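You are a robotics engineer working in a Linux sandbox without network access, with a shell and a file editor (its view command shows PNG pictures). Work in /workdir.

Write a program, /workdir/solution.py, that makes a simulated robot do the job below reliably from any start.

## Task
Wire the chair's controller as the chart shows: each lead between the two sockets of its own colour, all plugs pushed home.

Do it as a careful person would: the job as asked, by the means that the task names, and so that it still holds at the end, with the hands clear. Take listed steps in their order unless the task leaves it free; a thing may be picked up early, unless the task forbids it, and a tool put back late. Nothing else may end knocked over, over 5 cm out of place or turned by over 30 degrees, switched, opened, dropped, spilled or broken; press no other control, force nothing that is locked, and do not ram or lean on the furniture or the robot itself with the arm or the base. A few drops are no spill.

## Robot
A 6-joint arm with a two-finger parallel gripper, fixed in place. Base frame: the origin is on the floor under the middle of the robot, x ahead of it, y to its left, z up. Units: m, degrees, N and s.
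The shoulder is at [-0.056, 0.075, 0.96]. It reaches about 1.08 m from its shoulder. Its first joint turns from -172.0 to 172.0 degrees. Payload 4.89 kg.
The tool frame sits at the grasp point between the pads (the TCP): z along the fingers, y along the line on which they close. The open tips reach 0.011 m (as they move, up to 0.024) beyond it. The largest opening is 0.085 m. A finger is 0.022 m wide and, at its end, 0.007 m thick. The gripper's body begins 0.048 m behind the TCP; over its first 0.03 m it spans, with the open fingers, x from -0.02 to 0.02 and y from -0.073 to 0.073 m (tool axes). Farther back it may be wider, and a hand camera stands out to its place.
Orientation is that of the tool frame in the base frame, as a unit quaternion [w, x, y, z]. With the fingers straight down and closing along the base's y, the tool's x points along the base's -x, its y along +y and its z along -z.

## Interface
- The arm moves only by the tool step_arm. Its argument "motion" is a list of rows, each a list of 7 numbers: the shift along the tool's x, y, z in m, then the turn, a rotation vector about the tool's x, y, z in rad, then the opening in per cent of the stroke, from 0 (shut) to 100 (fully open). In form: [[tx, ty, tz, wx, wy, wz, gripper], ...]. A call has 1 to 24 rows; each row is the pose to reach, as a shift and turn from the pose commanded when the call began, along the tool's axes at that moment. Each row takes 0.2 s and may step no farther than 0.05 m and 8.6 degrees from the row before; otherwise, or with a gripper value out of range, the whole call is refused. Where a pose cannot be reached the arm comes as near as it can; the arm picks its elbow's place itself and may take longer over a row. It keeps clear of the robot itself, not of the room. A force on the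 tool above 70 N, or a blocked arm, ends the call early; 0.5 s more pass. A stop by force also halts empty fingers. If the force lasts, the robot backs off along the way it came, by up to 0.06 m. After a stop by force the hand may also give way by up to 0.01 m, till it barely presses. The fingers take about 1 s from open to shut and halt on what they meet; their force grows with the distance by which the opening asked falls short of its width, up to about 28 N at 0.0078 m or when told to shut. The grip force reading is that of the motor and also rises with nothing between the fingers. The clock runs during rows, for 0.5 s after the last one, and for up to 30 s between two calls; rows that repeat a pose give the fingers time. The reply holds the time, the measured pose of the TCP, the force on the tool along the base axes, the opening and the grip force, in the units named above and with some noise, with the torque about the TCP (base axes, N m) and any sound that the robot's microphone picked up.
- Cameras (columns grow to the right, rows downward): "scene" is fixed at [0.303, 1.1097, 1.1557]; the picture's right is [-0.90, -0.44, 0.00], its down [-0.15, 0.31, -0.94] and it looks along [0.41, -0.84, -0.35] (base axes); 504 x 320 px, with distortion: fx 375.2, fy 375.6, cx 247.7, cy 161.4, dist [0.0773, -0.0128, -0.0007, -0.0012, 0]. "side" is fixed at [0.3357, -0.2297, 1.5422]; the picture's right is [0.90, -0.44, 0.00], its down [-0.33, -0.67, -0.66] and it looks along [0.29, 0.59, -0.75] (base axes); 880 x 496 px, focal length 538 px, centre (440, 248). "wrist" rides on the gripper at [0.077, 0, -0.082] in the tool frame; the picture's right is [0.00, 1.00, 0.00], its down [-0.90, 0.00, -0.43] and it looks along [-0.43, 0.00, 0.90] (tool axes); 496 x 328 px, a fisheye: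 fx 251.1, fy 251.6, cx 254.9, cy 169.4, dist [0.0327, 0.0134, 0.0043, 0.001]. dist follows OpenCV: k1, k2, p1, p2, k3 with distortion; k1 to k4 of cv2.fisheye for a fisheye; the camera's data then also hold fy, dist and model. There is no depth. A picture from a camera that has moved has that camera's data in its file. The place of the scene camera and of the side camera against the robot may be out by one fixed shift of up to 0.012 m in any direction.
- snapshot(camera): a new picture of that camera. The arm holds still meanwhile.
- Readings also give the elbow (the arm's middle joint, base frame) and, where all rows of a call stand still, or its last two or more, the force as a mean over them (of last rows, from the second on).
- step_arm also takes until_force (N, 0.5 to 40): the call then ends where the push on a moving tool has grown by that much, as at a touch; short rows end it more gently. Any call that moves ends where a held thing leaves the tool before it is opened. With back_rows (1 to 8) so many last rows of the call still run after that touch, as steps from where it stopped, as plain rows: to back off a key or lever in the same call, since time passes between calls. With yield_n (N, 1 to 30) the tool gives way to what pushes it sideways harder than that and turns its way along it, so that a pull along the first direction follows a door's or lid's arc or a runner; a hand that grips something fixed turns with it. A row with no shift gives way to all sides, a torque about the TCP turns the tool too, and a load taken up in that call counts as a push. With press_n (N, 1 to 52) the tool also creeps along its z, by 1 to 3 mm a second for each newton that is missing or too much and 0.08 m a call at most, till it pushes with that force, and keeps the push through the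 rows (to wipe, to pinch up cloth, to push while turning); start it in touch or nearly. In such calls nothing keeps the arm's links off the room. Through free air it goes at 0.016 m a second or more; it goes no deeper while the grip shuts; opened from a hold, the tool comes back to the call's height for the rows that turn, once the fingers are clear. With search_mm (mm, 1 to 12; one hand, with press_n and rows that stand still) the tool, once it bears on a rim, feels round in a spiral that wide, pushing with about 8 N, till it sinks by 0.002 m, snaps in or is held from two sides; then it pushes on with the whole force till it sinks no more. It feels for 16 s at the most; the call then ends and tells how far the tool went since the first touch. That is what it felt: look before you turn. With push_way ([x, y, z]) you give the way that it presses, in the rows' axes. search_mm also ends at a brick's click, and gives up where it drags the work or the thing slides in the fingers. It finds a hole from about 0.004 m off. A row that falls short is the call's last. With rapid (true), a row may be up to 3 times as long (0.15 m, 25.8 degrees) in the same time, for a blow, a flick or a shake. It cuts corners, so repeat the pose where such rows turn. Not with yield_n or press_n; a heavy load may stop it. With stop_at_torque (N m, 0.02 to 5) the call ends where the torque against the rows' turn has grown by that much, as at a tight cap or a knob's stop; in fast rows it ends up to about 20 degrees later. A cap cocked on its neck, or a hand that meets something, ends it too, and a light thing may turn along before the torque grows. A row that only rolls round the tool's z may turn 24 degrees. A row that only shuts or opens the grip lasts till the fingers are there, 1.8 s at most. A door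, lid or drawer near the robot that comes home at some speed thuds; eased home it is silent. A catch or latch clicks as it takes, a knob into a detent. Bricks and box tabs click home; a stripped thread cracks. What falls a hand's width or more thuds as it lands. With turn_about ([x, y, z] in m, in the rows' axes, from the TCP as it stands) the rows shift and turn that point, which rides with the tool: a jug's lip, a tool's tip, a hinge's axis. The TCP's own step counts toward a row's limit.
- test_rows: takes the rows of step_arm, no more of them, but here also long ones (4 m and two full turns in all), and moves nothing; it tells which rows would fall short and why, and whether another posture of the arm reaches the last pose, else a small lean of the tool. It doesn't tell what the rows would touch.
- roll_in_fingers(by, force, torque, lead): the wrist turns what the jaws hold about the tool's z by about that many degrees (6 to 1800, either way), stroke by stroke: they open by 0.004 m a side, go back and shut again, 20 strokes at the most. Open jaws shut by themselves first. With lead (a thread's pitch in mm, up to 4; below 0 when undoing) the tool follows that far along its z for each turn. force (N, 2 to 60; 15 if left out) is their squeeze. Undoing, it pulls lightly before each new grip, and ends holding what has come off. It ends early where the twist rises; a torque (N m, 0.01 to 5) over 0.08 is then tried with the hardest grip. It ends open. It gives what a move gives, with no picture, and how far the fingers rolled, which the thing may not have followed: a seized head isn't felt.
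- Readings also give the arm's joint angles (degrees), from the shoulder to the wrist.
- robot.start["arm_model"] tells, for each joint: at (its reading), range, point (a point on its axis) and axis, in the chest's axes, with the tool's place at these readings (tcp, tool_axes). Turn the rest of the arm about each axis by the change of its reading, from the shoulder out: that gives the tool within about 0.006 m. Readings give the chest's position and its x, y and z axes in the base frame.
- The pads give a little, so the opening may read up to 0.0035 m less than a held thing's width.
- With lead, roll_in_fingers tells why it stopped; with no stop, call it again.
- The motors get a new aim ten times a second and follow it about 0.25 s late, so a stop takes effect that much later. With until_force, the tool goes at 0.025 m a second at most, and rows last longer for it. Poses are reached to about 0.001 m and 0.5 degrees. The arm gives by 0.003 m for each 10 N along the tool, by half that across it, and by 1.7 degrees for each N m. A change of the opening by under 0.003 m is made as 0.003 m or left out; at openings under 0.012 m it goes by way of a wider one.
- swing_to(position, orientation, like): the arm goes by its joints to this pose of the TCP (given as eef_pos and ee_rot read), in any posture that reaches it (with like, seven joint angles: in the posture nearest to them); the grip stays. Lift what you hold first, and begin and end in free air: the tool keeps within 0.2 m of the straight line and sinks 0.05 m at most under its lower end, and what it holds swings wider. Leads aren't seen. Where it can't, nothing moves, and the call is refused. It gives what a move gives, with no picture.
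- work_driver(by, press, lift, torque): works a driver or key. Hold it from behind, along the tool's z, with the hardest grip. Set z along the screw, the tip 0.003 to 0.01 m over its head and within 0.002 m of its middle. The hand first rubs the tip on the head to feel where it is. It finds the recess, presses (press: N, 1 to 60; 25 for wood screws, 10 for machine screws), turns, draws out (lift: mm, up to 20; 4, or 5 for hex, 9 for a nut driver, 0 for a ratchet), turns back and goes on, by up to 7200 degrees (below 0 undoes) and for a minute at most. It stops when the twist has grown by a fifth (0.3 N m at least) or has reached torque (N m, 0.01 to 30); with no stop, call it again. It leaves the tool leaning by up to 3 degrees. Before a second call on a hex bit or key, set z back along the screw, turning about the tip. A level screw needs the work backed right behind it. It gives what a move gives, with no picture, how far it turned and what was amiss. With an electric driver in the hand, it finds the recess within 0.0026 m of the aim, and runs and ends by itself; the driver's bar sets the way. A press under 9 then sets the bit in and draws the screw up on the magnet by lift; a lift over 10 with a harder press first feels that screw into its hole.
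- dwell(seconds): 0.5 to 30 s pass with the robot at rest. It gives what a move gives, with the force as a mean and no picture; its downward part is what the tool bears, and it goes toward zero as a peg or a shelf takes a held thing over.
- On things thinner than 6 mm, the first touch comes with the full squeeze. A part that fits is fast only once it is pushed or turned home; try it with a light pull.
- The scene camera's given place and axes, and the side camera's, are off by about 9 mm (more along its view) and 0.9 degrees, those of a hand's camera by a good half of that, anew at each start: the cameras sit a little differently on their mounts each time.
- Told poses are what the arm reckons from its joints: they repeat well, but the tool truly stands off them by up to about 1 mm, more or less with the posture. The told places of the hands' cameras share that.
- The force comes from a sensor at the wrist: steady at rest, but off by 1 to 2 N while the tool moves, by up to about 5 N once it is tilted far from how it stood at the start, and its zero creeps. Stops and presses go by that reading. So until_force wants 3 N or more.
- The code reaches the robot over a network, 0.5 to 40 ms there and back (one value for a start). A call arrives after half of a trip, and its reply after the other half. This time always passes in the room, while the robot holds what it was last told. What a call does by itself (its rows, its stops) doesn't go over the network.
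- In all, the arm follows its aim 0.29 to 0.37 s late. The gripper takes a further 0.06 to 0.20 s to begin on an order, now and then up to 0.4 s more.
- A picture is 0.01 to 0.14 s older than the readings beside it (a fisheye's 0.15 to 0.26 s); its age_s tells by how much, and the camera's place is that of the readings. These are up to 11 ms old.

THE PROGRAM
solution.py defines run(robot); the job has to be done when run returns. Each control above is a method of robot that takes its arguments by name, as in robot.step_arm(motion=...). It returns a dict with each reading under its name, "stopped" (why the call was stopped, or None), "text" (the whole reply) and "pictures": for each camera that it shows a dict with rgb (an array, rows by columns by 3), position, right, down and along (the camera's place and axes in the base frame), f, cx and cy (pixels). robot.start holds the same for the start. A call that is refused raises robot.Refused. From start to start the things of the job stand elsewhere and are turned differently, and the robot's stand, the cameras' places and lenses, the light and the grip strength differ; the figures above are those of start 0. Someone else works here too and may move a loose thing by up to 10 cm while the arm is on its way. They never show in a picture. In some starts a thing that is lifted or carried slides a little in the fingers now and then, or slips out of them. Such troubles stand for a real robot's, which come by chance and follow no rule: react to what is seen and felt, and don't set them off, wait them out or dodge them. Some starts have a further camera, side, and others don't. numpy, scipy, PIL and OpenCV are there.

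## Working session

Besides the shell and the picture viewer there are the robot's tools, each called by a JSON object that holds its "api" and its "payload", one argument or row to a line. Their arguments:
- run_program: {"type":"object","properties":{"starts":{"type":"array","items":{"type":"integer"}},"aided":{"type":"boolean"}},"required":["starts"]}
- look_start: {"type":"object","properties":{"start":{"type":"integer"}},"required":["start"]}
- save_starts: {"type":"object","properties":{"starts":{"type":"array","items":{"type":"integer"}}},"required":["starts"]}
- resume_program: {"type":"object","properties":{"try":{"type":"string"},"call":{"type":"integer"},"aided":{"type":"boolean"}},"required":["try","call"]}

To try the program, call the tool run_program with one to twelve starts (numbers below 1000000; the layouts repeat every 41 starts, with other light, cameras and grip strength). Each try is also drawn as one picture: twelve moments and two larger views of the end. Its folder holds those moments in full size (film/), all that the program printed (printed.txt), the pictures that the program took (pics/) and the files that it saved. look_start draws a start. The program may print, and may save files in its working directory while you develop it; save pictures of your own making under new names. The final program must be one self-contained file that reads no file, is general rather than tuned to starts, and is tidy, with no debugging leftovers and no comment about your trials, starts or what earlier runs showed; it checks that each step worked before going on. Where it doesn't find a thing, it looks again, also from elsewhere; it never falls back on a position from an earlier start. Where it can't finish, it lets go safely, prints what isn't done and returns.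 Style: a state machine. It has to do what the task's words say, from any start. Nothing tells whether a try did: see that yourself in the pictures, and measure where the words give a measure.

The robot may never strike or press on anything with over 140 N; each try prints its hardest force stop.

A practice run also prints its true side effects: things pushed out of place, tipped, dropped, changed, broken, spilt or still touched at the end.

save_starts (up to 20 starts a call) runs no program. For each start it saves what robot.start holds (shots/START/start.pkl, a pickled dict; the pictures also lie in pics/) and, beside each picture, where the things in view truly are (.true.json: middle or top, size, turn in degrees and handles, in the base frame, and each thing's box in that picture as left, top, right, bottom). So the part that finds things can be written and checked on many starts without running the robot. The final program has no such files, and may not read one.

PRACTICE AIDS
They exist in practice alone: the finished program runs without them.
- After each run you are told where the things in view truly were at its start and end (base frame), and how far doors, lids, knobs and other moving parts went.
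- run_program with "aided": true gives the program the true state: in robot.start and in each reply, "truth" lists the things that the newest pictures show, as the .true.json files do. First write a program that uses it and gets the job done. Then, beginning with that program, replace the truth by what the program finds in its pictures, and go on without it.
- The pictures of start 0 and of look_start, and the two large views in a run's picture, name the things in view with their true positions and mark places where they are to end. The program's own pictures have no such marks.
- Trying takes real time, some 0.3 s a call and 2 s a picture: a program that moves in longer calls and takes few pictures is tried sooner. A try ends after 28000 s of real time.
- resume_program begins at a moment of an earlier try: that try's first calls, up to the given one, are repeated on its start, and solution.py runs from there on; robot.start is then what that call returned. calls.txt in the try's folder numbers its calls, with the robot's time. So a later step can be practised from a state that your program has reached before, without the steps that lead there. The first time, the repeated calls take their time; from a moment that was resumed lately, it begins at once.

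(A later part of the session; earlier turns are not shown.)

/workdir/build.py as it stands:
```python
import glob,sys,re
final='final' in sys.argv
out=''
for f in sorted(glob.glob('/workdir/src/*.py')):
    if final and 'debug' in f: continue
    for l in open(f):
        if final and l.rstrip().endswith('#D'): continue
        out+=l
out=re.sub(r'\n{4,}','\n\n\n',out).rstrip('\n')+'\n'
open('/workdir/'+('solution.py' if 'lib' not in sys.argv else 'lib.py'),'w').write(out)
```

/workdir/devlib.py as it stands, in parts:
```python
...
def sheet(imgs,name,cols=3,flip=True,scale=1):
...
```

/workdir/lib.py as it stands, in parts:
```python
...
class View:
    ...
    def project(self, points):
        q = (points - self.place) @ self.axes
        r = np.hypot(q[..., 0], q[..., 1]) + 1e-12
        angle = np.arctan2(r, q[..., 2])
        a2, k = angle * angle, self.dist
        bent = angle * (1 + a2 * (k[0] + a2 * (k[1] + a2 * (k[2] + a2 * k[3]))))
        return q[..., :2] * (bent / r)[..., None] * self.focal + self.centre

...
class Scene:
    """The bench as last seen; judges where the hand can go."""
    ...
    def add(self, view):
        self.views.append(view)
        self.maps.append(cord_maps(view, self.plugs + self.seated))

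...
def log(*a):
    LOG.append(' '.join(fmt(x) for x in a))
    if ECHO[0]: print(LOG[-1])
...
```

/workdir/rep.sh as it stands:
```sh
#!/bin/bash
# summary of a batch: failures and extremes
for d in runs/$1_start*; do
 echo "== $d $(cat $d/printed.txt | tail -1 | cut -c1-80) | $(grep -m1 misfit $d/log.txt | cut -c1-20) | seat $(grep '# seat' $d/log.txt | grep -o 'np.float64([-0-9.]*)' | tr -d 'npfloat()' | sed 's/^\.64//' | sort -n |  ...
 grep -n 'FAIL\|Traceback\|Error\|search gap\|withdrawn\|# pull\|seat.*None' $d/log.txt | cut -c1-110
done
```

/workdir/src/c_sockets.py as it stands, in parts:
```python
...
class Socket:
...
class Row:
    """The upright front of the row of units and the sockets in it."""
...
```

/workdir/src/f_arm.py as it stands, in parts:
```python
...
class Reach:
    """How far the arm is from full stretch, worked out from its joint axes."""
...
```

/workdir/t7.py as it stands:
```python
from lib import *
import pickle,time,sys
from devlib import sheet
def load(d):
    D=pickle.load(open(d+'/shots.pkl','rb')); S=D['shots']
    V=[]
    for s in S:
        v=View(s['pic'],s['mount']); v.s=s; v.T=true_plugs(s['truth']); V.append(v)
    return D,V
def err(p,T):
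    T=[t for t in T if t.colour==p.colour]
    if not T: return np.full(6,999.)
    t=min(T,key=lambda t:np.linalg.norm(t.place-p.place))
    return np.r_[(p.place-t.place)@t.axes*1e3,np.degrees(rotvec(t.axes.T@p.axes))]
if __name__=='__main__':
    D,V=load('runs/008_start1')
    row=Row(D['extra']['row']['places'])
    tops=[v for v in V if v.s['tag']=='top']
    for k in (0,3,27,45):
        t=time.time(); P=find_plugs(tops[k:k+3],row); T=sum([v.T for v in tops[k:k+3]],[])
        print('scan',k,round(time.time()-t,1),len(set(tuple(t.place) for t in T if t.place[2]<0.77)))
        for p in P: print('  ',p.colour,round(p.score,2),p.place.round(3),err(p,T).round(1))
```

{"api": "run_program", "payload": {
  "starts": [2,3,4,5,6,7],
  "aided": true
}}

```text
start 2: the program ran to its end; ended at 512 s after 337 calls; force stops 0; side effects: none; picture: runs/011_start2/film.png
truly, at the start (base frame, m): red lead middle [0.503, 0.479, 0.743]; red plug middle [0.635, 0.465, 0.747], turned -73.0 degrees; red plug middle [0.604, 0.565, 0.747], turned -73.0 degrees; blue lead middle [0.489, 0.657, 0.743]; blue plug middle [0.615, 0.616, 0.747], turned -85.0 degrees; blue plug middle [0.606, 0.72, 0.747], turned -85.0 degrees; yellow lead middle [0.562, 0.32, 0.745]; yellow plug middle [0.669, 0.38, 0.747], turned -92.0 degrees; yellow plug middle [0.697, 0.278, 0.747], turned -88.0 degrees; green lead middle [0.57, 0.311, 0.743]; green plug middle [0.704, 0.322, 0.747], turned -110.0 degrees; green plug middle [0.666, 0.223, 0.747], turned -103.0 degrees; white lead middle [0.603, -0.038, 0.743]; white plug middle [0.725, 0.015, 0.747], turned -90.0 degrees; white plug middle [0.725, -0.089, 0.747], turned -90.0 degrees
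truly, at the end (base frame, m): red lead middle [0.63, 0.488, 0.761]; red plug middle [0.75, 0.434, 0.782], turned -90.0 degrees; red plug middle [0.75, 0.545, 0.782], turned -90.0 degrees; blue lead middle [0.654, 0.539, 0.771]; blue plug middle [0.75, 0.392, 0.782], turned -90.0 degrees; blue plug middle [0.75, 0.685, 0.782], turned -90.0 degrees; yellow lead middle [0.631, 0.245, 0.761]; yellow plug middle [0.75, 0.308, 0.782], turned -90.0 degrees; yellow plug middle [0.75, 0.185, 0.782], turned -90.0 degrees; green lead middle [0.647, 0.222, 0.761]; green plug middle [0.75, 0.35, 0.782], turned -90.0 degrees; green plug middle [0.75, 0.092, 0.782], turned -91.0 degrees; white lead middle [0.647, 0.134, 0.767]; white plug middle [0.75, 0.266, 0.782], turned -90.0 degrees; white plug middle [0.75, 0.0, 0.782], turned -90.0 degrees
All leads are wired. 0 512

start 3: the program ran to its end; ended at 503 s after 322 calls; force stops 0; side effects: none; picture: runs/011_start3/film.png
truly, at the start (base frame, m): red lead middle [0.572, 0.284, 0.743]; red plug middle [0.679, 0.206, 0.747], turned -103.0 degrees; red plug middle [0.702, 0.307, 0.747], turned -103.0 degrees; blue lead middle [0.567, 0.571, 0.743]; blue plug middle [0.658, 0.475, 0.747], turned -113.0 degrees; blue plug middle [0.7, 0.57, 0.747], turned -113.0 degrees; yellow lead middle [0.685, 0.279, 0.744]; yellow plug middle [0.798, 0.338, 0.747], turned -82.0 degrees; yellow plug middle [0.813, 0.235, 0.747], turned -82.0 degrees; green lead middle [0.646, 0.149, 0.743]; green plug middle [0.783, 0.142, 0.747], turned -121.0 degrees; green plug middle [0.729, 0.053, 0.747], turned -121.0 degrees; white lead middle [0.667, -0.165, 0.743]; white plug middle [0.79, -0.114, 0.747], turned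 -90.0 degrees; white plug middle [0.789, -0.218, 0.747], turned -90.0 degrees
truly, at the end (base frame, m): red lead middle [0.73, 0.342, 0.761]; red plug middle [0.85, 0.284, 0.782], turned -90.0 degrees; red plug middle [0.85, 0.396, 0.782], turned -90.0 degrees; blue lead middle [0.754, 0.389, 0.771]; blue plug middle [0.85, 0.243, 0.782], turned -90.0 degrees; blue plug middle [0.85, 0.536, 0.782], turned -90.0 degrees; yellow lead middle [0.732, 0.104, 0.762]; yellow plug middle [0.85, 0.159, 0.782], turned -90.0 degrees; yellow plug middle [0.85, 0.035, 0.782], turned -90.0 degrees; green lead middle [0.747, 0.067, 0.761]; green plug middle [0.85, 0.2, 0.782], turned -90.0 degrees; green plug middle [0.85, -0.058, 0.782], turned -90.0 degrees; white lead middle [0.747, -0.015, 0.766]; white plug middle [0.85, 0.116, 0.782], turned -90.0 degrees; white plug middle [0.85, -0.15, 0.782], turned -90.0 degrees; limit switch middle [1.056, 0.702, 0.753], turned -90.0 degrees
All leads are wired. 0 503

start 4: the program ran to its end; ended at 1045 s after 718 calls; force stops 0; side effects: none; picture: runs/011_start4/film.png
truly, at the start (base frame, m): red lead middle [0.466, 0.285, 0.743]; red plug middle [0.594, 0.251, 0.747], turned -82.0 degrees; red plug middle [0.579, 0.354, 0.747], turned -82.0 degrees; blue lead middle [0.544, 0.495, 0.743]; blue plug middle [0.663, 0.437, 0.747], turned -93.0 degrees; blue plug middle [0.668, 0.541, 0.747], turned -93.0 degrees; yellow lead middle [0.469, 0.245, 0.744]; yellow plug middle [0.584, 0.311, 0.747], turned -83.0 degrees; yellow plug middle [0.597, 0.208, 0.747], turned -83.0 degrees; green lead middle [0.533, 0.104, 0.743]; green plug middle [0.65, 0.167, 0.747], turned -85.0 degrees; green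 plug middle [0.659, 0.063, 0.747], turned -85.0 degrees; white lead middle [0.401, 0.091, 0.743]; white plug middle [0.534, 0.095, 0.747], turned -111.0 degrees; white plug middle [0.495, -0.002, 0.747], turned -112.0 degrees
truly, at the end (base frame, m): red lead middle [0.58, 0.392, 0.762]; red plug middle [0.7, 0.334, 0.782], turned -90.0 degrees; red plug middle [0.7, 0.445, 0.782], turned -90.0 degrees; blue lead middle [0.606, 0.439, 0.764]; blue plug middle [0.7, 0.292, 0.782], turned -90.0 degrees; blue plug middle [0.7, 0.585, 0.782], turned -90.0 degrees; yellow lead middle [0.581, 0.157, 0.762]; yellow plug middle [0.7, 0.208, 0.782], turned -90.0 degrees; yellow plug middle [0.7, 0.085, 0.782], turned -90.0 degrees; green lead middle [0.595, 0.125, 0.768]; green plug middle [0.7, 0.25, 0.782], turned -90.0 degrees; green plug middle [0.7, -0.008, 0.782], turned -90.0 degrees; white lead middle [0.597, 0.032, 0.766]; white plug middle [0.7, 0.166, 0.782], turned -90.0 degrees; white plug middle [0.7, -0.1, 0.782], turned -91.0 degrees; limit switch middle [0.993, 0.708, 0.753], turned -92.0 degrees
All leads are wired. 24 1045

start 5: the program ran to its end; ended at 572 s after 364 calls; force stops 0; side effects: none; picture: runs/011_start5/film.png
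truly, at the start (base frame, m): red lead middle [0.622, 0.448, 0.743]; red plug middle [0.754, 0.439, 0.747], turned -71.0 degrees; red plug middle [0.72, 0.537, 0.747], turned -71.0 degrees; blue lead middle [0.539, 0.584, 0.743]; blue plug middle [0.672, 0.589, 0.747], turned -65.0 degrees; blue plug middle [0.628, 0.683, 0.747], turned -65.0 degrees; yellow lead middle [0.593, 0.32, 0.743]; yellow plug middle [0.729, 0.334, 0.747], turned -107.0 degrees; yellow plug middle [0.688, 0.235, 0.747], turned -101.0 degrees; green lead middle [0.519, 0.236, 0.744]; green plug middle [0.648, 0.286, 0.747], turned -91.0 degrees; green plug middle [0.633, 0.175, 0.747], turned -94.0 degrees; white lead middle [0.653, -0.095, 0.743]; white plug middle [0.774, -0.039, 0.747], turned -88.0 degrees; white plug middle [0.777, -0.143, 0.747], turned -88.0 degrees
truly, at the end (base frame, m): red lead middle [0.68, 0.438, 0.762]; red plug middle [0.8, 0.384, 0.782], turned -90.0 degrees; red plug middle [0.8, 0.495, 0.782], turned -90.0 degrees; blue lead middle [0.704, 0.488, 0.771]; blue plug middle [0.8, 0.342, 0.782], turned -90.0 degrees; blue plug middle [0.8, 0.635, 0.782], turned -90.0 degrees; yellow lead middle [0.681, 0.202, 0.761]; yellow plug middle [0.8, 0.258, 0.782], turned -90.0 degrees; yellow plug middle [0.8, 0.135, 0.782], turned -91.0 degrees; green lead middle [0.695, 0.172, 0.769]; green plug middle [0.8, 0.3, 0.782], turned -90.0 degrees; green plug middle [0.8, 0.042, 0.782], turned -91.0 degrees; white lead middle [0.697, 0.083, 0.766]; white plug middle [0.8, 0.216, 0.782], turned -89.0 degrees; white plug middle [0.8, -0.05, 0.782], turned -91.0 degrees; wiring chart middle [1.069, 0.4, 0.873], turned -83.0 degrees
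All leads are wired. 2 572

start 6: the program ran to its end; ended at 597 s after 367 calls; force stops 0; side effects: none; picture: runs/011_start6/film.png
truly, at the start (base frame, m): red lead middle [0.592, 0.337, 0.743]; red plug middle [0.724, 0.348, 0.747], turned -63.0 degrees; red plug middle [0.676, 0.441, 0.747], turned -63.0 degrees; blue lead middle [0.677, 0.549, 0.743]; blue plug middle [0.795, 0.489, 0.747], turned -94.0 degrees; blue plug middle [0.802, 0.593, 0.747], turned -94.0 degrees; yellow lead middle [0.658, 0.345, 0.745]; yellow plug middle [0.79, 0.353, 0.747], turned -109.0 degrees; yellow plug middle [0.755, 0.254, 0.747], turned -112.0 degrees; green lead middle [0.668, 0.094, 0.743]; green plug middle [0.774, 0.173, 0.747], turned -77.0 degrees; green plug middle [0.798, 0.071, 0.747], turned -77.0 degrees; white lead middle [0.69, -0.046, 0.743]; white plug middle [0.813, 0.003, 0.747], turned -91.0 degrees; white plug middle [0.81, -0.101, 0.747], turned -91.0 degrees
truly, at the end (base frame, m): red lead middle [0.73, 0.392, 0.762]; red plug middle [0.85, 0.335, 0.782], turned -90.0 degrees; red plug middle [0.85, 0.446, 0.782], turned -90.0 degrees; blue lead middle [0.754, 0.439, 0.771]; blue plug middle [0.85, 0.293, 0.782], turned -90.0 degrees; blue plug middle [0.85, 0.586, 0.782], turned -90.0 degrees; yellow lead middle [0.731, 0.145, 0.762]; yellow plug middle [0.85, 0.209, 0.782], turned -90.0 degrees; yellow plug middle [0.85, 0.086, 0.782], turned -90.0 degrees; green lead middle [0.747, 0.122, 0.761]; green plug middle [0.85, 0.25, 0.782], turned -90.0 degrees; green plug middle [0.85, -0.008, 0.782], turned -90.0 degrees; white lead middle [0.748, 0.034, 0.764]; white plug middle [0.85, 0.166, 0.782],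 turned -90.0 degrees; white plug middle [0.85, -0.1, 0.782], turned -91.0 degrees
All leads are wired. 2 597

start 7: the program ran to its end; ended at 552 s after 351 calls; force stops 0; side effects: none; picture: runs/011_start7/film.png
truly, at the start (base frame, m): red lead middle [0.645, 0.359, 0.745]; red plug middle [0.734, 0.259, 0.747], turned -116.0 degrees; red plug middle [0.778, 0.354, 0.747], turned -113.0 degrees; blue lead middle [0.551, 0.481, 0.743]; blue plug middle [0.682, 0.504, 0.747], turned -57.0 degrees; blue plug middle [0.625, 0.591, 0.747], turned -57.0 degrees; yellow lead middle [0.635, 0.27, 0.743]; yellow plug middle [0.763, 0.305, 0.747], turned -98.0 degrees; yellow plug middle [0.748, 0.202, 0.747], turned -98.0 degrees; green lead middle [0.61, 0.077, 0.743]; green plug middle [0.723, 0.147, 0.747], turned -81.0 degrees; green plug middle [0.739, 0.045, 0.747], turned -81.0 degrees; white lead middle [0.688, -0.101, 0.743]; white plug middle [0.811, -0.051, 0.747], turned -91.0 degrees; white plug middle [0.809, -0.155, 0.747], turned -91.0 degrees
truly, at the end (base frame, m): red lead middle [0.73, 0.393, 0.761]; red plug middle [0.85, 0.335, 0.782], turned -90.0 degrees; red plug middle [0.85, 0.446, 0.782], turned -90.0 degrees; blue lead middle [0.754, 0.439, 0.771]; blue plug middle [0.85, 0.292, 0.782], turned -90.0 degrees; blue plug middle [0.85, 0.586, 0.782], turned -90.0 degrees; yellow lead middle [0.731, 0.147, 0.761]; yellow plug middle [0.85, 0.208, 0.782], turned -90.0 degrees; yellow plug middle [0.85, 0.085, 0.782], turned -90.0 degrees; green lead middle [0.746, 0.122, 0.765]; green plug middle [0.85, 0.251, 0.782], turned -90.0 degrees; green plug middle [0.85, -0.008, 0.782], turned -90.0 degrees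; white lead middle [0.747, 0.035, 0.768]; white plug middle [0.85, 0.166, 0.782], turned -90.0 degrees; white plug middle [0.85, -0.1, 0.782], turned -90.0 degrees; limit switch middle [1.056, 0.752, 0.753], turned -90.0 degrees
All leads are wired. 1 552
```

```bash
cd /workdir && ./rep.sh 011
```

```text
== runs/011_start2 All leads are wired. 0 512 |   # misfit 0.1252 [  | seat -0.4 0.9 
132:  # withdrawn 16.3778
142:  # search gap 6.2801 False
201:  # withdrawn 16.5855
211:  # search gap 6.3629 False
== runs/011_start3 All leads are wired. 0 503 |   # misfit 0.1573 [- | seat -0.8 0.7 
== runs/011_start4 All leads are wired. 24 1045 |   # misfit 0.1192 [  | seat -1.3 0.4 
329:  # pull 0.4239 {'k': 3, 'lean': 10, 'back': 0, 'cords': 0.0} [-0.0246 -0.0376  0.    ]
341:  # FAIL pulled white
615:  # seat green None
649:  # pull 0.4374 {'k': 9, 'lean': 10, 'back': 0, 'cords': 0.0} [-0.0918 -0.0003  0.    ]
658:  # FAIL pulled green
680:  # pull 0.1462 {'k': 11, 'lean': 10, 'back': 0, 'cords': 0.0} [-0.0918  0.0009  0.    ]
689:  # FAIL pulled green
711:  # pull 1.9115 {'k': 7, 'lean': 10, 'back': 0, 'cords': 0.21} [-0.0745  0.0088  0.    ]
718:  # FAIL pulled green
740:  # pull 3.9614 {'k': 12, 'lean': 10, 'back': 0, 'cords': 0.52} [-0.0446 -0.0428  0.    ]
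752:  # FAIL pulled green
774:  # pull 1.9084 {'k': 12, 'lean': 10, 'back': 0, 'cords': 0.27} [-0.0478  0.0252  0.    ]
781:  # FAIL pulled green
803:  # pull 2.1772 {'k': 12, 'lean': 10, 'back': 0, 'cords': 0.15} [-0.0479  0.0251  0.    ]
810:  # FAIL pulled green
832:  # pull 1.7856 {'k': 12, 'lean': 10, 'back': 0, 'cords': 0.17} [-0.0479  0.025   0.    ]
839:  # FAIL pulled green
861:  # pull 1.6382 {'k': 12, 'lean': 10, 'back': 0, 'cords': 0.23} [-0.0479  0.025   0.    ]
868:  # FAIL pulled green
890:  # pull 2.6281 {'k': 12, 'lean': 10, 'back': 0, 'cords': 0.22} [-0.0478  0.0253  0.    ]
897:  # FAIL pulled green
919:  # pull 1.8666 {'k': 12, 'lean': 10, 'back': 0, 'cords': 0.18} [-0.0478  0.0253  0.    ]
926:  # FAIL pulled green
948:  # pull 1.2025 {'k': 12, 'lean': 10, 'back': 0, 'cords': 0.16} [-0.048   0.0249  0.    ]
955:  # FAIL pulled green
977:  # pull 2.9112 {'k': 12, 'lean': 10, 'back': 0, 'cords': 0.27} [-0.0481  0.0247  0.    ]
984:  # FAIL pulled green
1006:  # pull 2.5346 {'k': 12, 'lean': 10, 'back': 0, 'cords': 0.3} [-0.0478  0.0253  0.    ]
1013:  # FAIL pulled green
1035:  # pull 2.0247 {'k': 12, 'lean': 10, 'back': 0, 'cords': 0.29} [-0.0478  0.0254  0.    ]
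1047:  # FAIL pulled green
1111:  # seat white None
1151:  # pull 0.2027 {'k': 10, 'lean': 10, 'back': 0, 'cords': 0.0} [-0.0537 -0.0065  0.    ]
1163:  # FAIL pulled white
== runs/011_start5 All leads are wired. 2 572 |   # misfit 0.0661 [  | seat -0.5 0.5 
475:  # pull 0.0189 {'k': 2, 'lean': 10, 'back': 0, 'cords': 0.0} [-0.0299  0.002   0.    ]
487:  # FAIL pulled green
557:  # pull 0.2062 {'k': 2, 'lean': 10, 'back': 0, 'cords': 0.0} [-0.0236 -0.0186  0.    ]
569:  # FAIL pulled green
== runs/011_start6 All leads are wired. 2 597 |   # misfit 0.1189 [- | seat -0.7 1.0 
219:  # pull 0.8801 {'k': 9, 'lean': 10, 'back': 0, 'cords': 0.0} [-0.0455 -0.0292  0.    ]
231:  # FAIL pulled white
278:  # FAIL put down white
== runs/011_start7 All leads are wired. 1 552 |   # misfit 0.1137 [- | seat -0.3 0.6 
129:  # FAIL put down yellow
233:  # withdrawn 17.1874
```

```bash
cd /workdir && sed -n '583,722p' runs/011_start4/log.txt | grep -v '^STATE' | sed 's/np.float64//g' | cut -c1-200
```

```text
    mv 320 t 512.1 [0.6828, 0.3345, 0.8015] err [-5.7  0.3  0.2] [-0.1 -0.   0.1] F [1.9 1.5 0.8] w 0.0199 {'until_force': 12} ["stopped in row 3: the force on the tool changed by as much as was asked
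  # probe gap 3.551 False
    mv 321 t 513.6 [0.6873, 0.3345, 0.8021] err [-10.1  -0.    0.6] [-0.2  1.3  0.1] F [-27.4  -0.2   5.9] w 0.0199 {'until_force': 32} ['heard: snap']
  # push gap -0.5152 True [-27.4  -0.2   5.9]
    mv 322 t 514.8 [0.6871, 0.3345, 0.8019] err [ 3.9  0.  -0.2] [ 0.  -0.5 -0.1] F [-14.8   0.4   5.9] w 0.0199  
    mv 323 t 517.1 [0.6871, 0.3345, 0.8019] err [0. 0. 0.] [0. 0. 0.] F [0.4 1.3 1. ] w 0.03  
    mv 324 t 518.8 [0.6918, 0.3341, 0.8513] err [ 4.7 -0.4 -0.6] [ 0.1 -0.5 -0.1] F [0.6 0.9 0.8] w 0.03  
    mv 325 t 520.2 [0.6745, 0.3351, 0.8578] err [-0.1  0.1  0.7] [ 0.1 -0.3  0.1] F [0.4 1.2 0.7] w 0.0501  
    look 85 seat call 326
  # seat red (0.75, (-0.3), 'err [-0.2  0.9  0.2][ 0.1 -0.   0. ]')
    mv 327 t 523.3 [0.6749, -0.0993, 0.8573] err [ 0.4  0.  -0.1] [-0.3  0.1  0.2] F [0.3 1.3 0.8] w 0.0501  
    look 86 seat call 328
  # seat white (0.86, (-0.3), 'err [-0.1  0.6  0.5][0.1 0.6 0.9]')
    mv 329 t 525. [0.6747, -0.0066, 0.857] err [ 0.2  0.7 -0.3] [ 0.1  0.1 -0.2] F [0.7 1.1 0.5] w 0.0501  
    look 87 seat call 330
  # seat green (0.94, (-0.3), 'err [-0.1  0.7  0.3][ 0.1 -0.3  0.2]')
    mv 331 t 526.7 [0.6743, 0.0856, 0.8577] err [-0.2 -0.3  0.5] [0.2 0.1 0.2] F [0.7 0.9 0.9] w 0.0501  
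    look 88 seat call 332
  # seat yellow (0.84, (-0.4), 'err [-0.1  1.   0.2][-0.   0.4  0.5]')
    mv 333 t 528.2 [0.6748, 0.1665, 0.8566] err [ 0.2 -0.2 -0.6] [-0.3 -0.  -0.3] F [0.3 0.3 1. ] w 0.0501  
    look 89 seat call 334
  # seat white (0.84, (-0.5), 'err [0.  0.6 0.3][-0.1 -0.1  0.6]')
    mv 335 t 529.5 [0.6739, 0.2093, 0.8576] err [-0.7  0.5  0.5] [0.2 0.1 0.1] F [0.8 0.4 0.3] w 0.0501  
    look 90 seat call 336
  # seat yellow (0.7, (-0.4), 'err [-0.1  1.1  0.2][-0.1  0.6 -0.2]')
    mv 337 t 530.8 [0.6756, 0.2503, 0.8569] err [ 1.  -0.6 -0.3] [-0.3  0.1  0.2] F [0.6 0.2 0.6] w 0.0501  
    look 91 seat call 338
  # seat green None
    mv 339 t 532.1 [0.674, 0.293, 0.8576] err [-0.6  0.1  0.5] [ 0.1 -0.2 -0.3] F [0.5 0.6 0.5] w 0.0501  
    look 92 seat call 340
  # seat blue (0.79, (0.1), 'err [-0.6  0.9  0.2][0.1 0.  0.1]')
    mv 341 t 533.4 [0.6753, 0.335, 0.8569] err [ 0.7  0.  -0.2] [ 0.2 -0.2  0.1] F [0.5 0.4 0.9] w 0.0501  
    look 93 seat call 342
  # seat red (0.78, (-0.4), 'err [-0.1  1.3  0.2][-0.3 -0.4 -0. ]')
    mv 343 t 535. [0.6739, 0.4462, 0.8571] err [-0.4  0.3  0. ] [-0.4  0.2  0.1] F [0.6 0.5 0.3] w 0.0501  
    look 94 seat call 344
  # seat red (0.9, (-0.5), 'err [-0.   1.2  0.1][-0.3 -0.2  0.1]')
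    mv 345 t 536.9 [0.6742, 0.5858, 0.8576] err [-0.2  0.1  0.5] [ 0.2 -0.1  0.1] F [0.6 0.6 0.7] w 0.0501  
    look 95 seat call 346
  # seat blue (0.82, (-0.8), 'err [0.2 1.2 0.1][-0.2 -0.3  0. ]')
    mv 347 t 538. [0.6744, 0.5855, 0.8676] err [ 0.2 -0.3  0. ] [0. 0. 0.] F [0.5 0.9 0.2] w 0.0851  
    mv 348 t 539.7 [0.5841, 0.5435, 0.9521] err [-0.3  0.3 -0.1] [ 0.  -0.2 -0.1] F [1.  0.5 0.1] w 0.0851  
    look 96 top call 349
    mv 350 t 541.8 [0.5844, 0.3427, 0.9519] err [-0.1 -0.5 -0.3] [-0.1  0.2 -0. ] F [ 0.5  0.8 -0.1] w 0.0851  
    look 97 top call 351
    mv 352 t 543.8 [0.5846, 0.1436, 0.9526] err [0.1 0.4 0.4] [-0.1  0.1 -0.1] F [0.7 0.5 0.5] w 0.0851  
    look 98 top call 353
    mv 354 t 545.9 [0.5848, -0.0574, 0.9515] err [ 0.2 -0.6 -0.7] [ 0.1  0.1 -0. ] F [1.  0.2 0. ] w 0.0851  
    look 99 top call 355
  # found 1 of 1 []
  # option green [0.681  0.1689 0.7468] 44 2.8 {'along': -0.009, 'lean': 41, 'yaw': -12, 'roll': 0, 'low': 0.0, 'high': 3.14} err [ 6.1 -2.9 -4.4][ -3.7 -19.1  22.1]
  # chosen green [0.681  0.1689 0.7468] 44 to [0.7096 0.2509 0.7822]
    mv 356 t 549.1 [0.6532, 0.1476, 0.8632] err [-0.1  1.5  0.6] [-0.1 -0.2  0. ] F [-1.   1.5  2.4] w 0.0501  
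    mv 357 t 550.4 [0.6534, 0.1456, 0.8278] err [ 0.1 -0.5 -0.2] [ 0.  -0.3  0. ] F [-0.6  1.8  2.7] w 0.0501  
    look 100 hover call 358
  # hover 0.7756 [0.6757 0.1714 0.7527] err [ 0.3  1.5 -0.2][16.5 -2.9  7.8]
  # grasp ((6.3), {'along': -0.013, 'lean': 20, 'yaw': -24, 'roll': 0, 'low': 0.0, 'high': 2.07})
  # pull 0.4374 {'k': 9, 'lean': 10, 'back': 0, 'cords': 0.0} [-0.0918 -0.0003  0.    ]
    mv 359 t 553.5 [0.6034, 0.1661, 0.8234] err [-0.2 -0.3  0.6] [0.1 0.3 0. ] F [1.2 0.4 0.3] w 0.016  
    mv 360 t 554.9 [0.6035, 0.1661, 0.8203] err [-0.1 -0.3  0.1] [0.1 0.3 0. ] F [0.8 0.6 0.7] w 0.016  
    mv 361 t 558.1 [0.6043, 0.1664, 0.766] err [0.7 0.  0.8] [ 0.1 -0.3  0. ] F [0.8 0.6 1.3] w 0.016 {'until_force': 5} ["stopped in row 4: the force on the tool changed by as much as was asked; the 
  # short [0.6558 0.0163 0.756 ]
    mv 362 t 559.7 [0.6043, 0.1664, 0.766] err [0. 0. 0.] [0. 0. 0.] F [0.9 0.6 0.9] w 0.  
    look 101 cord call 363
    mv 364 t 561.4 [0.6043, 0.1664, 0.766] err [0. 0. 0.] [0. 0. 0.] F [0.8 0.6 0.8] w 0.016  
    mv 365 t 563.1 [0.604, 0.1667, 0.8162] err [-0.3  0.3  0.2] [0. 0. 0.] F [0.7 0.4 0. ] w 0.016  
  # FAIL pulled green
    mv 366 t 565. [0.6044, 0.1668, 0.8673] err [ 0.4  0.1 -0.4] [0. 0. 0.] F [0.4 0.8 0.2] w 0.0851  
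    mv 367 t 567.2 [0.5847, -0.0568, 0.9519] err [ 0.1  0.  -0.3] [0.1 0.2 0.1] F [1.3 0.6 0.3] w 0.0851  
    look 102 top call 368
    mv 369 t 569.3 [0.585, 0.1432, 0.9524] err [0.5 0.  0.2] [-0.1 -0.2 -0. ] F [ 1.1 -0.2  0.2] w 0.0851  
    look 103 top call 370
    mv 371 t 571.4 [0.5852, 0.3432, 0.9517] err [ 0.7  0.  -0.5] [ 0.1  0.  -0. ] F [ 0.8 -0.1  0.5] w 0.0851  
    look 104 top call 372
    mv 373 t 573.5 [0.584, 0.5428, 0.9518] err [-0.4 -0.4 -0.4] [-0.2 -0.  -0. ] F [ 1.2 -0.2  0.1] w 0.0851  
    look 105 top call 374
  # found 1 of 1 []
  # option green [0.6803 0.1684 0.7467] 45 3.5 {'along': -0.009, 'lean': 41, 'yaw': -12, 'roll': 0, 'low': 0.0, 'high': 3.04} err [ 5.2 -3.1 -4.8][ -3.3 -18.2  22. ]
  # chosen green [0.6803 0.1684 0.7467] 45 to [0.7096 0.2509 0.7822]
    mv 375 t 577.3 [0.6525, 0.1453, 0.8622] err [-0.4  0.  -0.3] [ 0.3  0.1 -0. ] F [-0.9  1.8  2.4] w 0.0504  
    mv 376 t 578.5 [0.6531, 0.146, 0.8279] err [ 0.2  0.7 -0.1] [-0.2  0.  -0. ] F [-1.2  1.5  2.9] w 0.0504  
    look 106 hover call 377
  # hover 0.5322 [0.6757 0.1706 0.7522] err [ 0.3  0.7 -0.7][19.2 -6.   6.8]
  # grasp ((5.9), {'along': -0.009, 'lean': 20, 'yaw': -24, 'roll': 0, 'low': 0.0, 'high': 2.05})
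  # pull 0.1462 {'k': 11, 'lean': 10, 'back': 0, 'cords': 0.0} [-0.0918  0.0009  0.    ]
    mv 378 t 581.4 [0.5916, 0.1598, 0.8229] err [ 0.  -0.3  0. ] [ 0.1 -0.2 -0. ] F [0.8 0.5 0.5] w 0.0165  
    mv 379 t 582.8 [0.5917, 0.1597, 0.8204] err [ 0.1 -0.4  0.2] [ 0.   0.4 -0. ] F [0.8 0.5 0.5] w 0.0165  
    mv 380 t 585.9 [0.5914, 0.1603, 0.7656] err [-0.2  0.2  0.4] [ 0.1 -0.1 -0. ] F [0.  0.4 3.6] w 0.0165 {'until_force': 5} 
  # short [-0.1533  0.2104  0.356 ]
    mv 381 t 587.9 [0.5911, 0.1601, 0.7653] err [-0.3 -0.2 -0.3] [-0.1  0.  -0. ] F [-0.   0.5  3.3] w 0.  
    look 107 cord call 382
    mv 383 t 589.6 [0.5918, 0.1604, 0.7656] err [0.7 0.3 0.3] [ 0.1 -0.   0. ] F [0.4 0.9 3.5] w 0.0157  
    mv 384 t 591.2 [0.5917, 0.1604, 0.8149] err [-0.1  0.  -0.7] [-0.1  0.  -0. ] F [1.1 0.7 0.4] w 0.016  
  # FAIL pulled green
    mv 385 t 592.5 [0.5913, 0.1605, 0.8677] err [-0.4  0.1 -0. ] [ 0.1 -0.1  0. ] F [0.8 0.5 0. ] w 0.0851  
    mv 386 t 594.7 [0.5849, -0.0562, 0.9532] err [0.3 0.6 1. ] [-0.1  0.1  0.1] F [0.8 0.5 0.3] w 0.0851  
    look 108 top call 387
    mv 388 t 596.8 [0.5849, 0.1431, 0.9511] err [ 0.4 -0.1 -1.1] [-0.1  0.1  0.1] F [ 0.5 -0.3  0.2] w 0.0851  
    look 109 top call 389
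    mv 390 t 598.9 [0.5847, 0.3428, 0.9527] err [ 0.2 -0.4  0.5] [-0.1  0.1  0.1] F [ 1.  -0.7  0.2] w 0.0851  
    look 110 top call 391
    mv 392 t 601. [0.5853, 0.544, 0.9526] err [0.9 0.8 0.4] [ 0.2 -0.3 -0.5] F [ 0.5 -0.3  0.2] w 0.0851  
    look 111 top call 393
  # found 1 of 1 []
  # option green [0.6794 0.1683 0.7468] 42 4.2 {'along': -0.009, 'lean': 37, 'yaw': -12, 'roll': 0, 'low': 0.0, 'high': 3.07} err [ 5.  -2.5 -4. ][ -2.1 -15.1  17.2]
  # chosen green [0.6794 0.1683 0.7468] 42 to [0.7096 0.2509 0.7822]
    mv 394 t 604.5 [0.6537, 0.1469, 0.8647] err [ 1.7 -0.3  1.1] [0.1 0.  0.4] F [-0.6  1.9  2.1] w 0.0504  
    mv 395 t 605.8 [0.6519, 0.1473, 0.8283] err [-0.1  0.1 -0.1] [ 0.  -0.  -0.1] F [-0.5  1.5  2.5] w 0.0504  
    look 112 hover call 396
  # hover 0.5588 [0.6755 0.1703 0.7521] err [0.9 1.  0.3][15.2  0.6  4.9]
  # grasp ((5.9), {'along': -0.009, 'lean': 20, 'yaw': -24, 'roll': 0, 'low': 0.0, 'high': 2.05})
  # pull 1.9115 {'k': 7, 'lean': 10, 'back': 0, 'cords': 0.21} [-0.0745  0.0088  0.    ]
    mv 397 t 608.4 [0.6116, 0.1498, 0.8238] err [-0.6 -0.1  0.5] [-0.3  0.1 -0.1] F [1.1 0.6 0.6] w 0.0165  
    mv 398 t 609.8 [0.6126, 0.1499, 0.8197] err [ 0.4  0.  -0.5] [-0.3  0.1 -0.1] F [0.8 0.4 0.8] w 0.0165  
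    mv 399 t 612.8 [0.6134, 0.1492, 0.7711] err [ 1.2 -0.7  5.9] [0.  0.1 0.3] F [ 1.4 -0.5  2.4] w 0.0165 {'until_force': 5} ["stopped in row 4: the force on the tool changed by as much as was asked;
  # short [ 1.2315 -0.6647  5.856 ]
    mv 400 t 614. [0.6134, 0.1493, 0.7712] err [0.  0.1 0.1] [0. 0. 0.] F [ 1.3 -0.5  2.2] w 0.0165  
    mv 401 t 615.7 [0.6136, 0.1494, 0.8209] err [ 0.2  0.1 -0.3] [0.1 0.  0. ] F [0.7 0.4 0.1] w 0.0165  
  # FAIL pulled green
    mv 402 t 616.9 [0.6135, 0.1494, 0.8675] err [-0.1  0.  -0.2] [ 0.1 -0.2  0. ] F [0.4 0.7 0.5] w 0.0848  
    mv 403 t 619. [0.5842, -0.0568, 0.9528] err [-0.4  0.   0.6] [ 0.  -0.1  0.2] F [0.8 0.5 0.1] w 0.0848  
    look 113 top call 404
```

```bash
cd /workdir && sed -n '1,583p' runs/011_start4/log.txt | grep -n 'chosen\|# seat\|push gap\|FAIL\|back out' | sed 's/np.float64//g' | cut -c1-120; cat > t12.py <<'E'
from t7 import *
D=pickle.load(open(sys.argv[1]+'/shots.pkl','rb')); S=D['shots']
col=sys.argv[2]; last={}
for k,s in enumerate(S):
    T=[t for t in s['truth'] or [] if t['name']==col+' plug']
    cur=sorted((tuple(np.round(t['centre'],3).tolist()),round(t['yaw']),round(t['tilt'])) for t in T)
    new=[c for c in cur if c not in last]
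    for c in new: last[c]=1; print(k,s['tag'],s['call'],c)
E
python3 build.py lib; python3 t12.py runs/011_start4 green | head -30
```

```text
47:  # chosen blue [0.6625 0.4381 0.7469] -4 to [0.7096 0.2929 0.7821]
73:  # push gap -0.6459 True [-28.3  -2.7   5.4]
81:  # seat blue (0.81, (-0.1), 'err [-0.4  1.1  0.2][ 0.   0.1 -0.1]')
103:  # chosen blue [0.6709 0.5401 0.7469] 27 to [0.7094 0.5857 0.7821]
117:  # back out
131:  # push gap -1.1631 True [-26.9  -3.7   4.4]
139:  # seat blue (0.82, (-0.4), 'err [-0.2  1.1  0.1][-0.2  0.5  0.2]')
160:  # chosen green [0.659  0.0641 0.7469] 5 to [ 0.7095 -0.0073  0.7823]
174:  # back out
188:  # push gap -3.5795 True [-19.4   1.6   6.2]
196:  # seat green (0.91, (-0.4), 'err [0.  0.6 0.4][ 0.  -0.2  0.2]')
216:  # chosen green [0.6503 0.1683 0.7468] 6 to [0.7096 0.2509 0.7822]
242:  # push gap -1.0494 True [-27.5  -0.4   5.7]
250:  # seat green (0.81, (-0.5), 'err [0.  0.8 0.2][-0.1 -0.1  0.2]')
269:  # chosen white [ 0.4953 -0.0015  0.747 ] -21 to [ 0.7095 -0.0993  0.7824]
295:  # push gap -0.5725 True [-25.1   1.1   4.7]
303:  # seat white (0.86, (-0.7), 'err [0.3 0.6 0.5][-0.1 -0.2  0.3]')
321:  # chosen white [0.5486 0.1317 0.7469] 57 to [0.7096 0.1668 0.7822]
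341:  # FAIL pulled white
359:  # chosen white [0.524  0.0939 0.7469] 58 to [0.7096 0.1668 0.7822]
385:  # push gap -1.0906 True [-27.3  -1.7   5.6]
393:  # seat white (0.88, (-0.7), 'err [0.2 1.1 0.3][-0.1  0.3  0. ]')
410:  # chosen yellow [0.5969 0.21   0.7469] 7 to [0.7095 0.0859 0.7822]
424:  # back out
438:  # push gap -0.351 True [-24.7   0.    5.3]
446:  # seat yellow (0.83, (-0.5), 'err [0.  0.9 0.3][-0.1  0.4  0.2]')
462:  # chosen yellow [0.5907 0.3099 0.7469] 49 to [0.7096 0.2088 0.7821]
488:  # push gap -1.8907 True [-27.3  -1.7   5.5]
496:  # seat yellow (0.68, (-0.1), 'err [-0.4  1.1  0.2][-0.1  0.6 -0.1]')
511:  # chosen red [0.5794 0.3551 0.7469] 8 to [0.7093 0.4459 0.7821]
525:  # back out
539:  # push gap -1.1106 True [-26.   -1.6   5.1]
547:  # seat red (0.9, (-0.5), 'err [-0.1  1.2  0.1][-0.1 -0.3  0.5]')
561:  # chosen red [0.5993 0.2515 0.7469] -35 to [0.7096 0.335  0.7821]
0 survey 2 ((0.65, 0.167, 0.747), -85, 90)
0 survey 2 ((0.659, 0.063, 0.747), -85, 90)
29 held 98 ((0.65, 0.167, 0.747), -84, 90)
29 held 98 ((0.682, -0.008, 0.782), -90, 90)
30 seat 106 ((0.7, -0.008, 0.782), -90, 90)
36 held 126 ((0.683, 0.251, 0.783), -90, 95)
37 seat 134 ((0.7, 0.25, 0.782), -90, 90)
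63 held 233 ((0.695, 0.197, 0.748), -167, 84)
64 seat 241 ((0.695, 0.175, 0.756), -160, 50)
65 top 244 ((0.676, 0.17, 0.753), -68, 70)
101 cord 363 ((0.676, 0.17, 0.753), -68, 72)
102 top 368 ((0.676, 0.17, 0.753), -67, 71)
107 cord 382 ((0.675, 0.169, 0.752), -65, 74)
113 top 404 ((0.678, 0.168, 0.748), -61, 83)
118 cord 418 ((0.678, 0.167, 0.747), -57, 88)
119 top 426 ((0.675, 0.149, 0.748), -62, 85)
124 top 443 ((0.675, 0.149, 0.748), -62, 86)
144 top 511 ((0.7, -0.008, 0.782), -90, 91)
169 cord 593 ((0.678, 0.14, 0.747), -64, 88)
170 top 601 ((0.672, 0.13, 0.747), -81, 90)
175 held 619 ((0.682, 0.251, 0.782), -90, 89)
```

```bash
cd /workdir && sed -n '410,432p' runs/011_start4/log.txt | sed 's/np.float64//g' | cut -c1-200; python3 - <<'E'
from t7 import *
D=pickle.load(open('runs/011_start4/shots.pkl','rb')); S=D['shots']
sheet([S[k]['pic']['rgb'] for k in (59,62,63,64,65,66)],'tmp/a.png',3)
for k in range(55,66):
    print(k,S[k]['tag'],S[k]['call'],[(np.round(t['centre'],3).tolist()) for t in S[k]['truth'] if t['name']=='green plug'])
E
```

```text
  # chosen yellow [0.5969 0.21   0.7469] 7 to [0.7095 0.0859 0.7822]
STATE approach 349.4
    mv 222 t 353.4 [0.5729, 0.2064, 0.8648] err [ 0.9 -0.5 -1.8] [ 0.4 -0.2  0.1] F [0.2 1.4 0.8] w 0.0501  
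    mv 223 t 354.7 [0.5718, 0.2075, 0.8287] err [-0.2  0.6  0. ] [0.1 0.  0. ] F [0.2 1.4 1.6] w 0.0501  
    look 62 hover call 224
  # hover 0.7877 [0.5963 0.2092 0.7472] err [-0.6  1.2  0.2][-0.6  0.  -0.8]
  # grasp ((0.0), {'along': -0.005, 'lean': 20, 'yaw': 0, 'roll': 0, 'low': 0.0, 'high': 0.0})
STATE take 354.7
    mv 225 t 356.3 [0.5831, 0.2074, 0.8241] err [-0.3 -0.4  0.4] [-0.4 -0.1  0.1] F [0.  1.4 1.1] w 0.028  
    mv 226 t 357.7 [0.5843, 0.2075, 0.822] err [ 0.9 -0.3  0. ] [0.1 0.  0.1] F [0.1 1.1 1.4] w 0.028  
    mv 227 t 360.8 [0.5828, 0.208, 0.7672] err [-0.6  0.2  0.2] [0.1 0.  0.1] F [0.3 1.2 1.6] w 0.028 {'until_force': 5} 
  # short [-0.6428  0.2486  0.2441]
    mv 228 t 362.4 [0.583, 0.208, 0.7666] err [ 0.2  0.  -0.6] [-0.   0.  -0.5] F [0.1 0.5 1.9] w 0.0199  
STATE carry 362.4
  # back out
    mv 229 t 364.9 [0.5514, 0.2047, 0.7701] err [3.2 0.5 1.5] [ 0.1 -0.2  0.1] F [4.9 2.2 1.5] w 0.0199 {'until_force': 8} ["stopped in row 3: the force on the tool changed by as much as was asked; th
    mv 230 t 368.1 [0.5468, 0.2052, 0.823] err [ 3.4  0.5 -3.5] [ 0.1 -0.2  0.2] F [0.4 1.1 0.5] w 0.0199 {'until_force': 10} ['heard: pop', "stopped in row 3: the force on the tool changed by as much
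    mv 231 t 375.2 [0.6579, 0.0858, 0.8271] err [-0.2 -0.1  0.5] [-0.1 -0.1  0.1] F [0.  1.6 0.8] w 0.0199 {'until_force': 10} 
    mv 232 t 377. [0.6686, 0.0856, 0.8005] err [-0.5 -0.3 -1.1] [ 0.3  0.  -0.3] F [-0.3  1.1  1.2] w 0.0199 {'until_force': 10} 
STATE align 377.
    look 63 held call 233
  # in hand 0.4195 [0.1157 0.6612 0.2242] [ 0.0582  1.0006 -0.0882] err [0.1 1.3 0.3][ 0.3  1.  -0.4]
    mv 234 t 378.5 [0.6705, 0.0859, 0.8015] err [-0.2  0.7  0.4] [-0.2  0.1 -0. ] F [0.1 1.  0.7] w 0.0199  
55 hover 196 [[0.7, 0.25, 0.782], [0.7, -0.008, 0.782]]
56 held 204 [[0.7, 0.25, 0.782], [0.7, -0.008, 0.782]]
57 seat 212 [[0.7, 0.25, 0.782], [0.7, -0.008, 0.782]]
58 top 215 [[0.7, 0.25, 0.782], [0.7, -0.008, 0.782]]
59 top 217 [[0.7, 0.25, 0.782], [0.7, -0.008, 0.782]]
60 top 219 [[0.7, 0.25, 0.782], [0.7, -0.008, 0.782]]
61 top 221 [[0.7, 0.25, 0.782], [0.7, -0.008, 0.782]]
62 hover 224 [[0.7, 0.25, 0.782], [0.7, -0.008, 0.782]]
63 held 233 [[0.695, 0.197, 0.748], [0.7, -0.008, 0.782]]
64 seat 241 [[0.695, 0.175, 0.756], [0.7, -0.008, 0.782]]
65 top 244 [[0.676, 0.17, 0.753], [0.7, -0.008, 0.782]]
```

View /workdir/tmp/a.png

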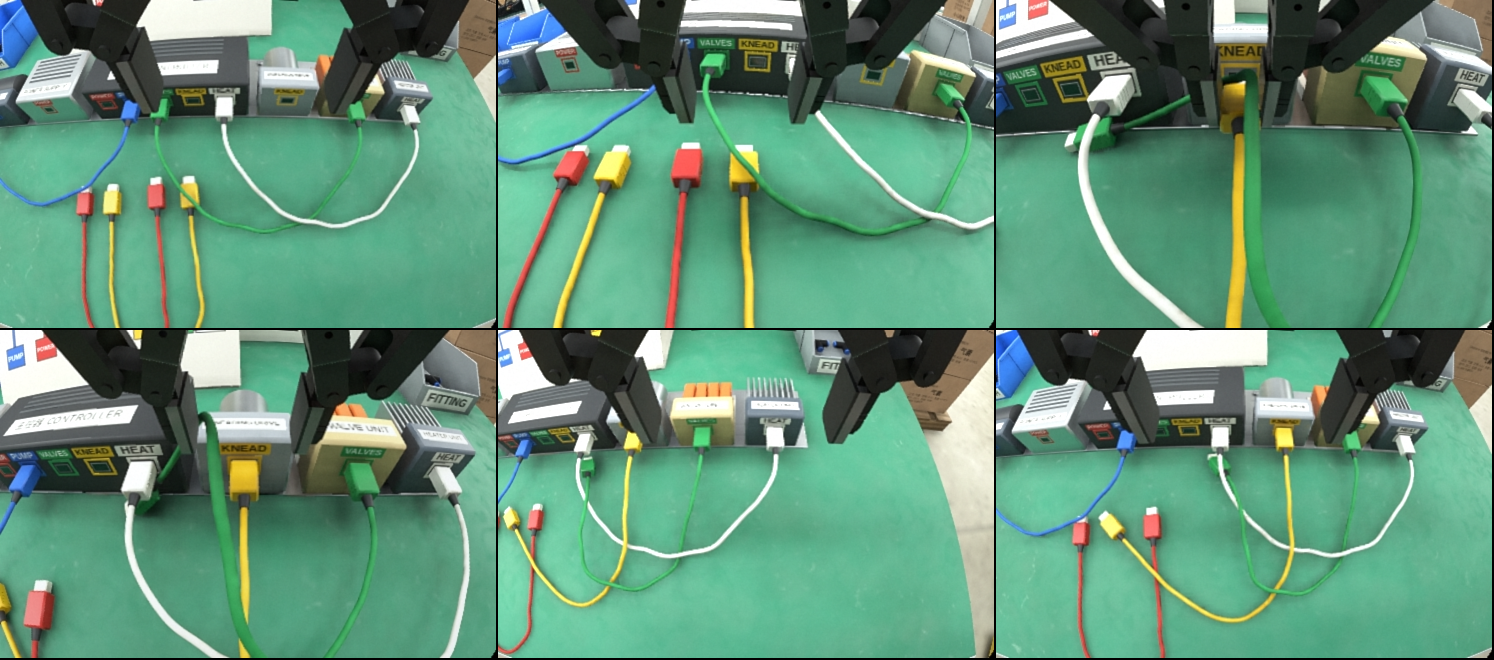

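```bash
cd /workdir && cat > t13.py <<'E'
from t7 import *
D,V=load('runs/011_start4')
row=Row(D['extra']['row']['places']); row.sockets=[Socket(c,p) for c,p in D['extra']['row']['sockets']]
reach=Reach(pickle.load(open('shots/4/start.pkl','rb')))
k=62; v=V[k]; T=sum([w.T for w in V[k-4:k]],[])
for s in row.sockets: s.filled=any(np.linalg.norm(t.place-s.place)<0.015 for t in T)
sc=Scene(row,reach,V[k-4:k]); sc.add(v)
ims=[]
for w,m in list(zip(sc.views,sc.maps))[1:]:
    c=tuple(map(float,w.project(np.array([0.597,0.21,0.75]))))
    ims+=[cv2.getRectSubPix(x,(130,130),c) for x in (w.image,255*np.ascontiguousarray(m[0][...,3]).astype(np.float32),255*np.ascontiguousarray(m[1][...,3]).astype(np.float32))]
sheet(ims,'tmp/a.png',6,scale=2)
im=v.image; px=im[::3,::3].reshape(-1,3); r,g,b=px.T; be=np.median(px[(g>1.25*r)&(g>1.05*b)&(g>50)],0); print(be)
c=v.project(np.array([0.597,0.21,0.757])).round().astype(int)
L=np.log((im+3)/(be+3))
for dy in (-12,0,12,40):
    l=L[c[1]+dy,c[0]-30:c[0]+30:2]; print(np.round(l[:,0]-l[:,1],1)); print(np.round(l[:,2]-l[:,1],2))
E
python3 t13.py
```

```text
[ 97. 182. 145.]
[-0.  -0.  -0.  -0.  -0.  -0.   0.   0.4  0.6  0.6  0.2 -0.2 -0.2 -0.1
  0.5  0.8  0.8  0.8  0.8  0.8  0.8  0.7  0.6  0.1  0.   0.   0.   0.
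  0.   0. ]
[-0.02 -0.01 -0.02 -0.02 -0.02 -0.02 -0.03 -0.29 -0.51 -0.65 -0.6  -0.34
 -0.31 -0.48 -0.89 -0.96 -1.28 -1.34 -1.29 -1.29 -1.29 -0.88 -0.45 -0.08
 -0.03 -0.02 -0.01 -0.03 -0.03 -0.01]
[-0.1 -0.  -0.1 -0.  -0.  -0.  -0.   0.1  0.5  0.6  0.6  0.6  0.6  0.6
  0.6  0.5  0.1 -0.2 -0.2  0.2  0.7  0.7  0.3  0.1  0.1  0.   0.  -0.
 -0.  -0. ]
[-0.01 -0.01 -0.01 -0.01 -0.02 -0.01 -0.01 -0.09 -0.4  -0.74 -0.75 -0.78
 -0.79 -0.81 -0.74 -0.59 -0.48 -0.29 -0.32 -0.62 -0.79 -0.6  -0.22 -0.02
 -0.02 -0.03 -0.03 -0.03 -0.02 -0.04]
[-0.1 -0.1 -0.1 -0.1 -0.1 -0.1 -0.1 -0.  -0.   0.   0.1  0.2  0.3  0.3
  0.3  0.3  0.3  0.3  0.3  0.2 -0.1 -0.2 -0.2 -0.3 -0.1  0.   0.   0.
 -0.  -0. ]
[-0.02 -0.02 -0.02 -0.01 -0.02 -0.   -0.01 -0.01  0.01  0.01  0.02  0.08
  0.09  0.1   0.1   0.1   0.1   0.1   0.09  0.02 -0.17 -0.28 -0.29 -0.29
 -0.09 -0.    0.   -0.01 -0.   -0.02]
[-0.1 -0.1 -0.1 -0.1 -0.1 -0.1 -0.  -0.1 -0.  -0.1 -0.  -0.  -0.  -0.
 -0.  -0.  -0.  -0.  -0.  -0.  -0.  -0.  -0.  -0.  -0.  -0.  -0.  -0.1
 -0.2 -0.2]
[-0.02 -0.01 -0.01 -0.01 -0.01 -0.02 -0.01 -0.01 -0.01 -0.01 -0.01 -0.01
 -0.02 -0.01 -0.   -0.01 -0.   -0.01 -0.   -0.01 -0.    0.   -0.01 -0.01
 -0.01 -0.01 -0.02 -0.03 -0.14 -0.24]
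```

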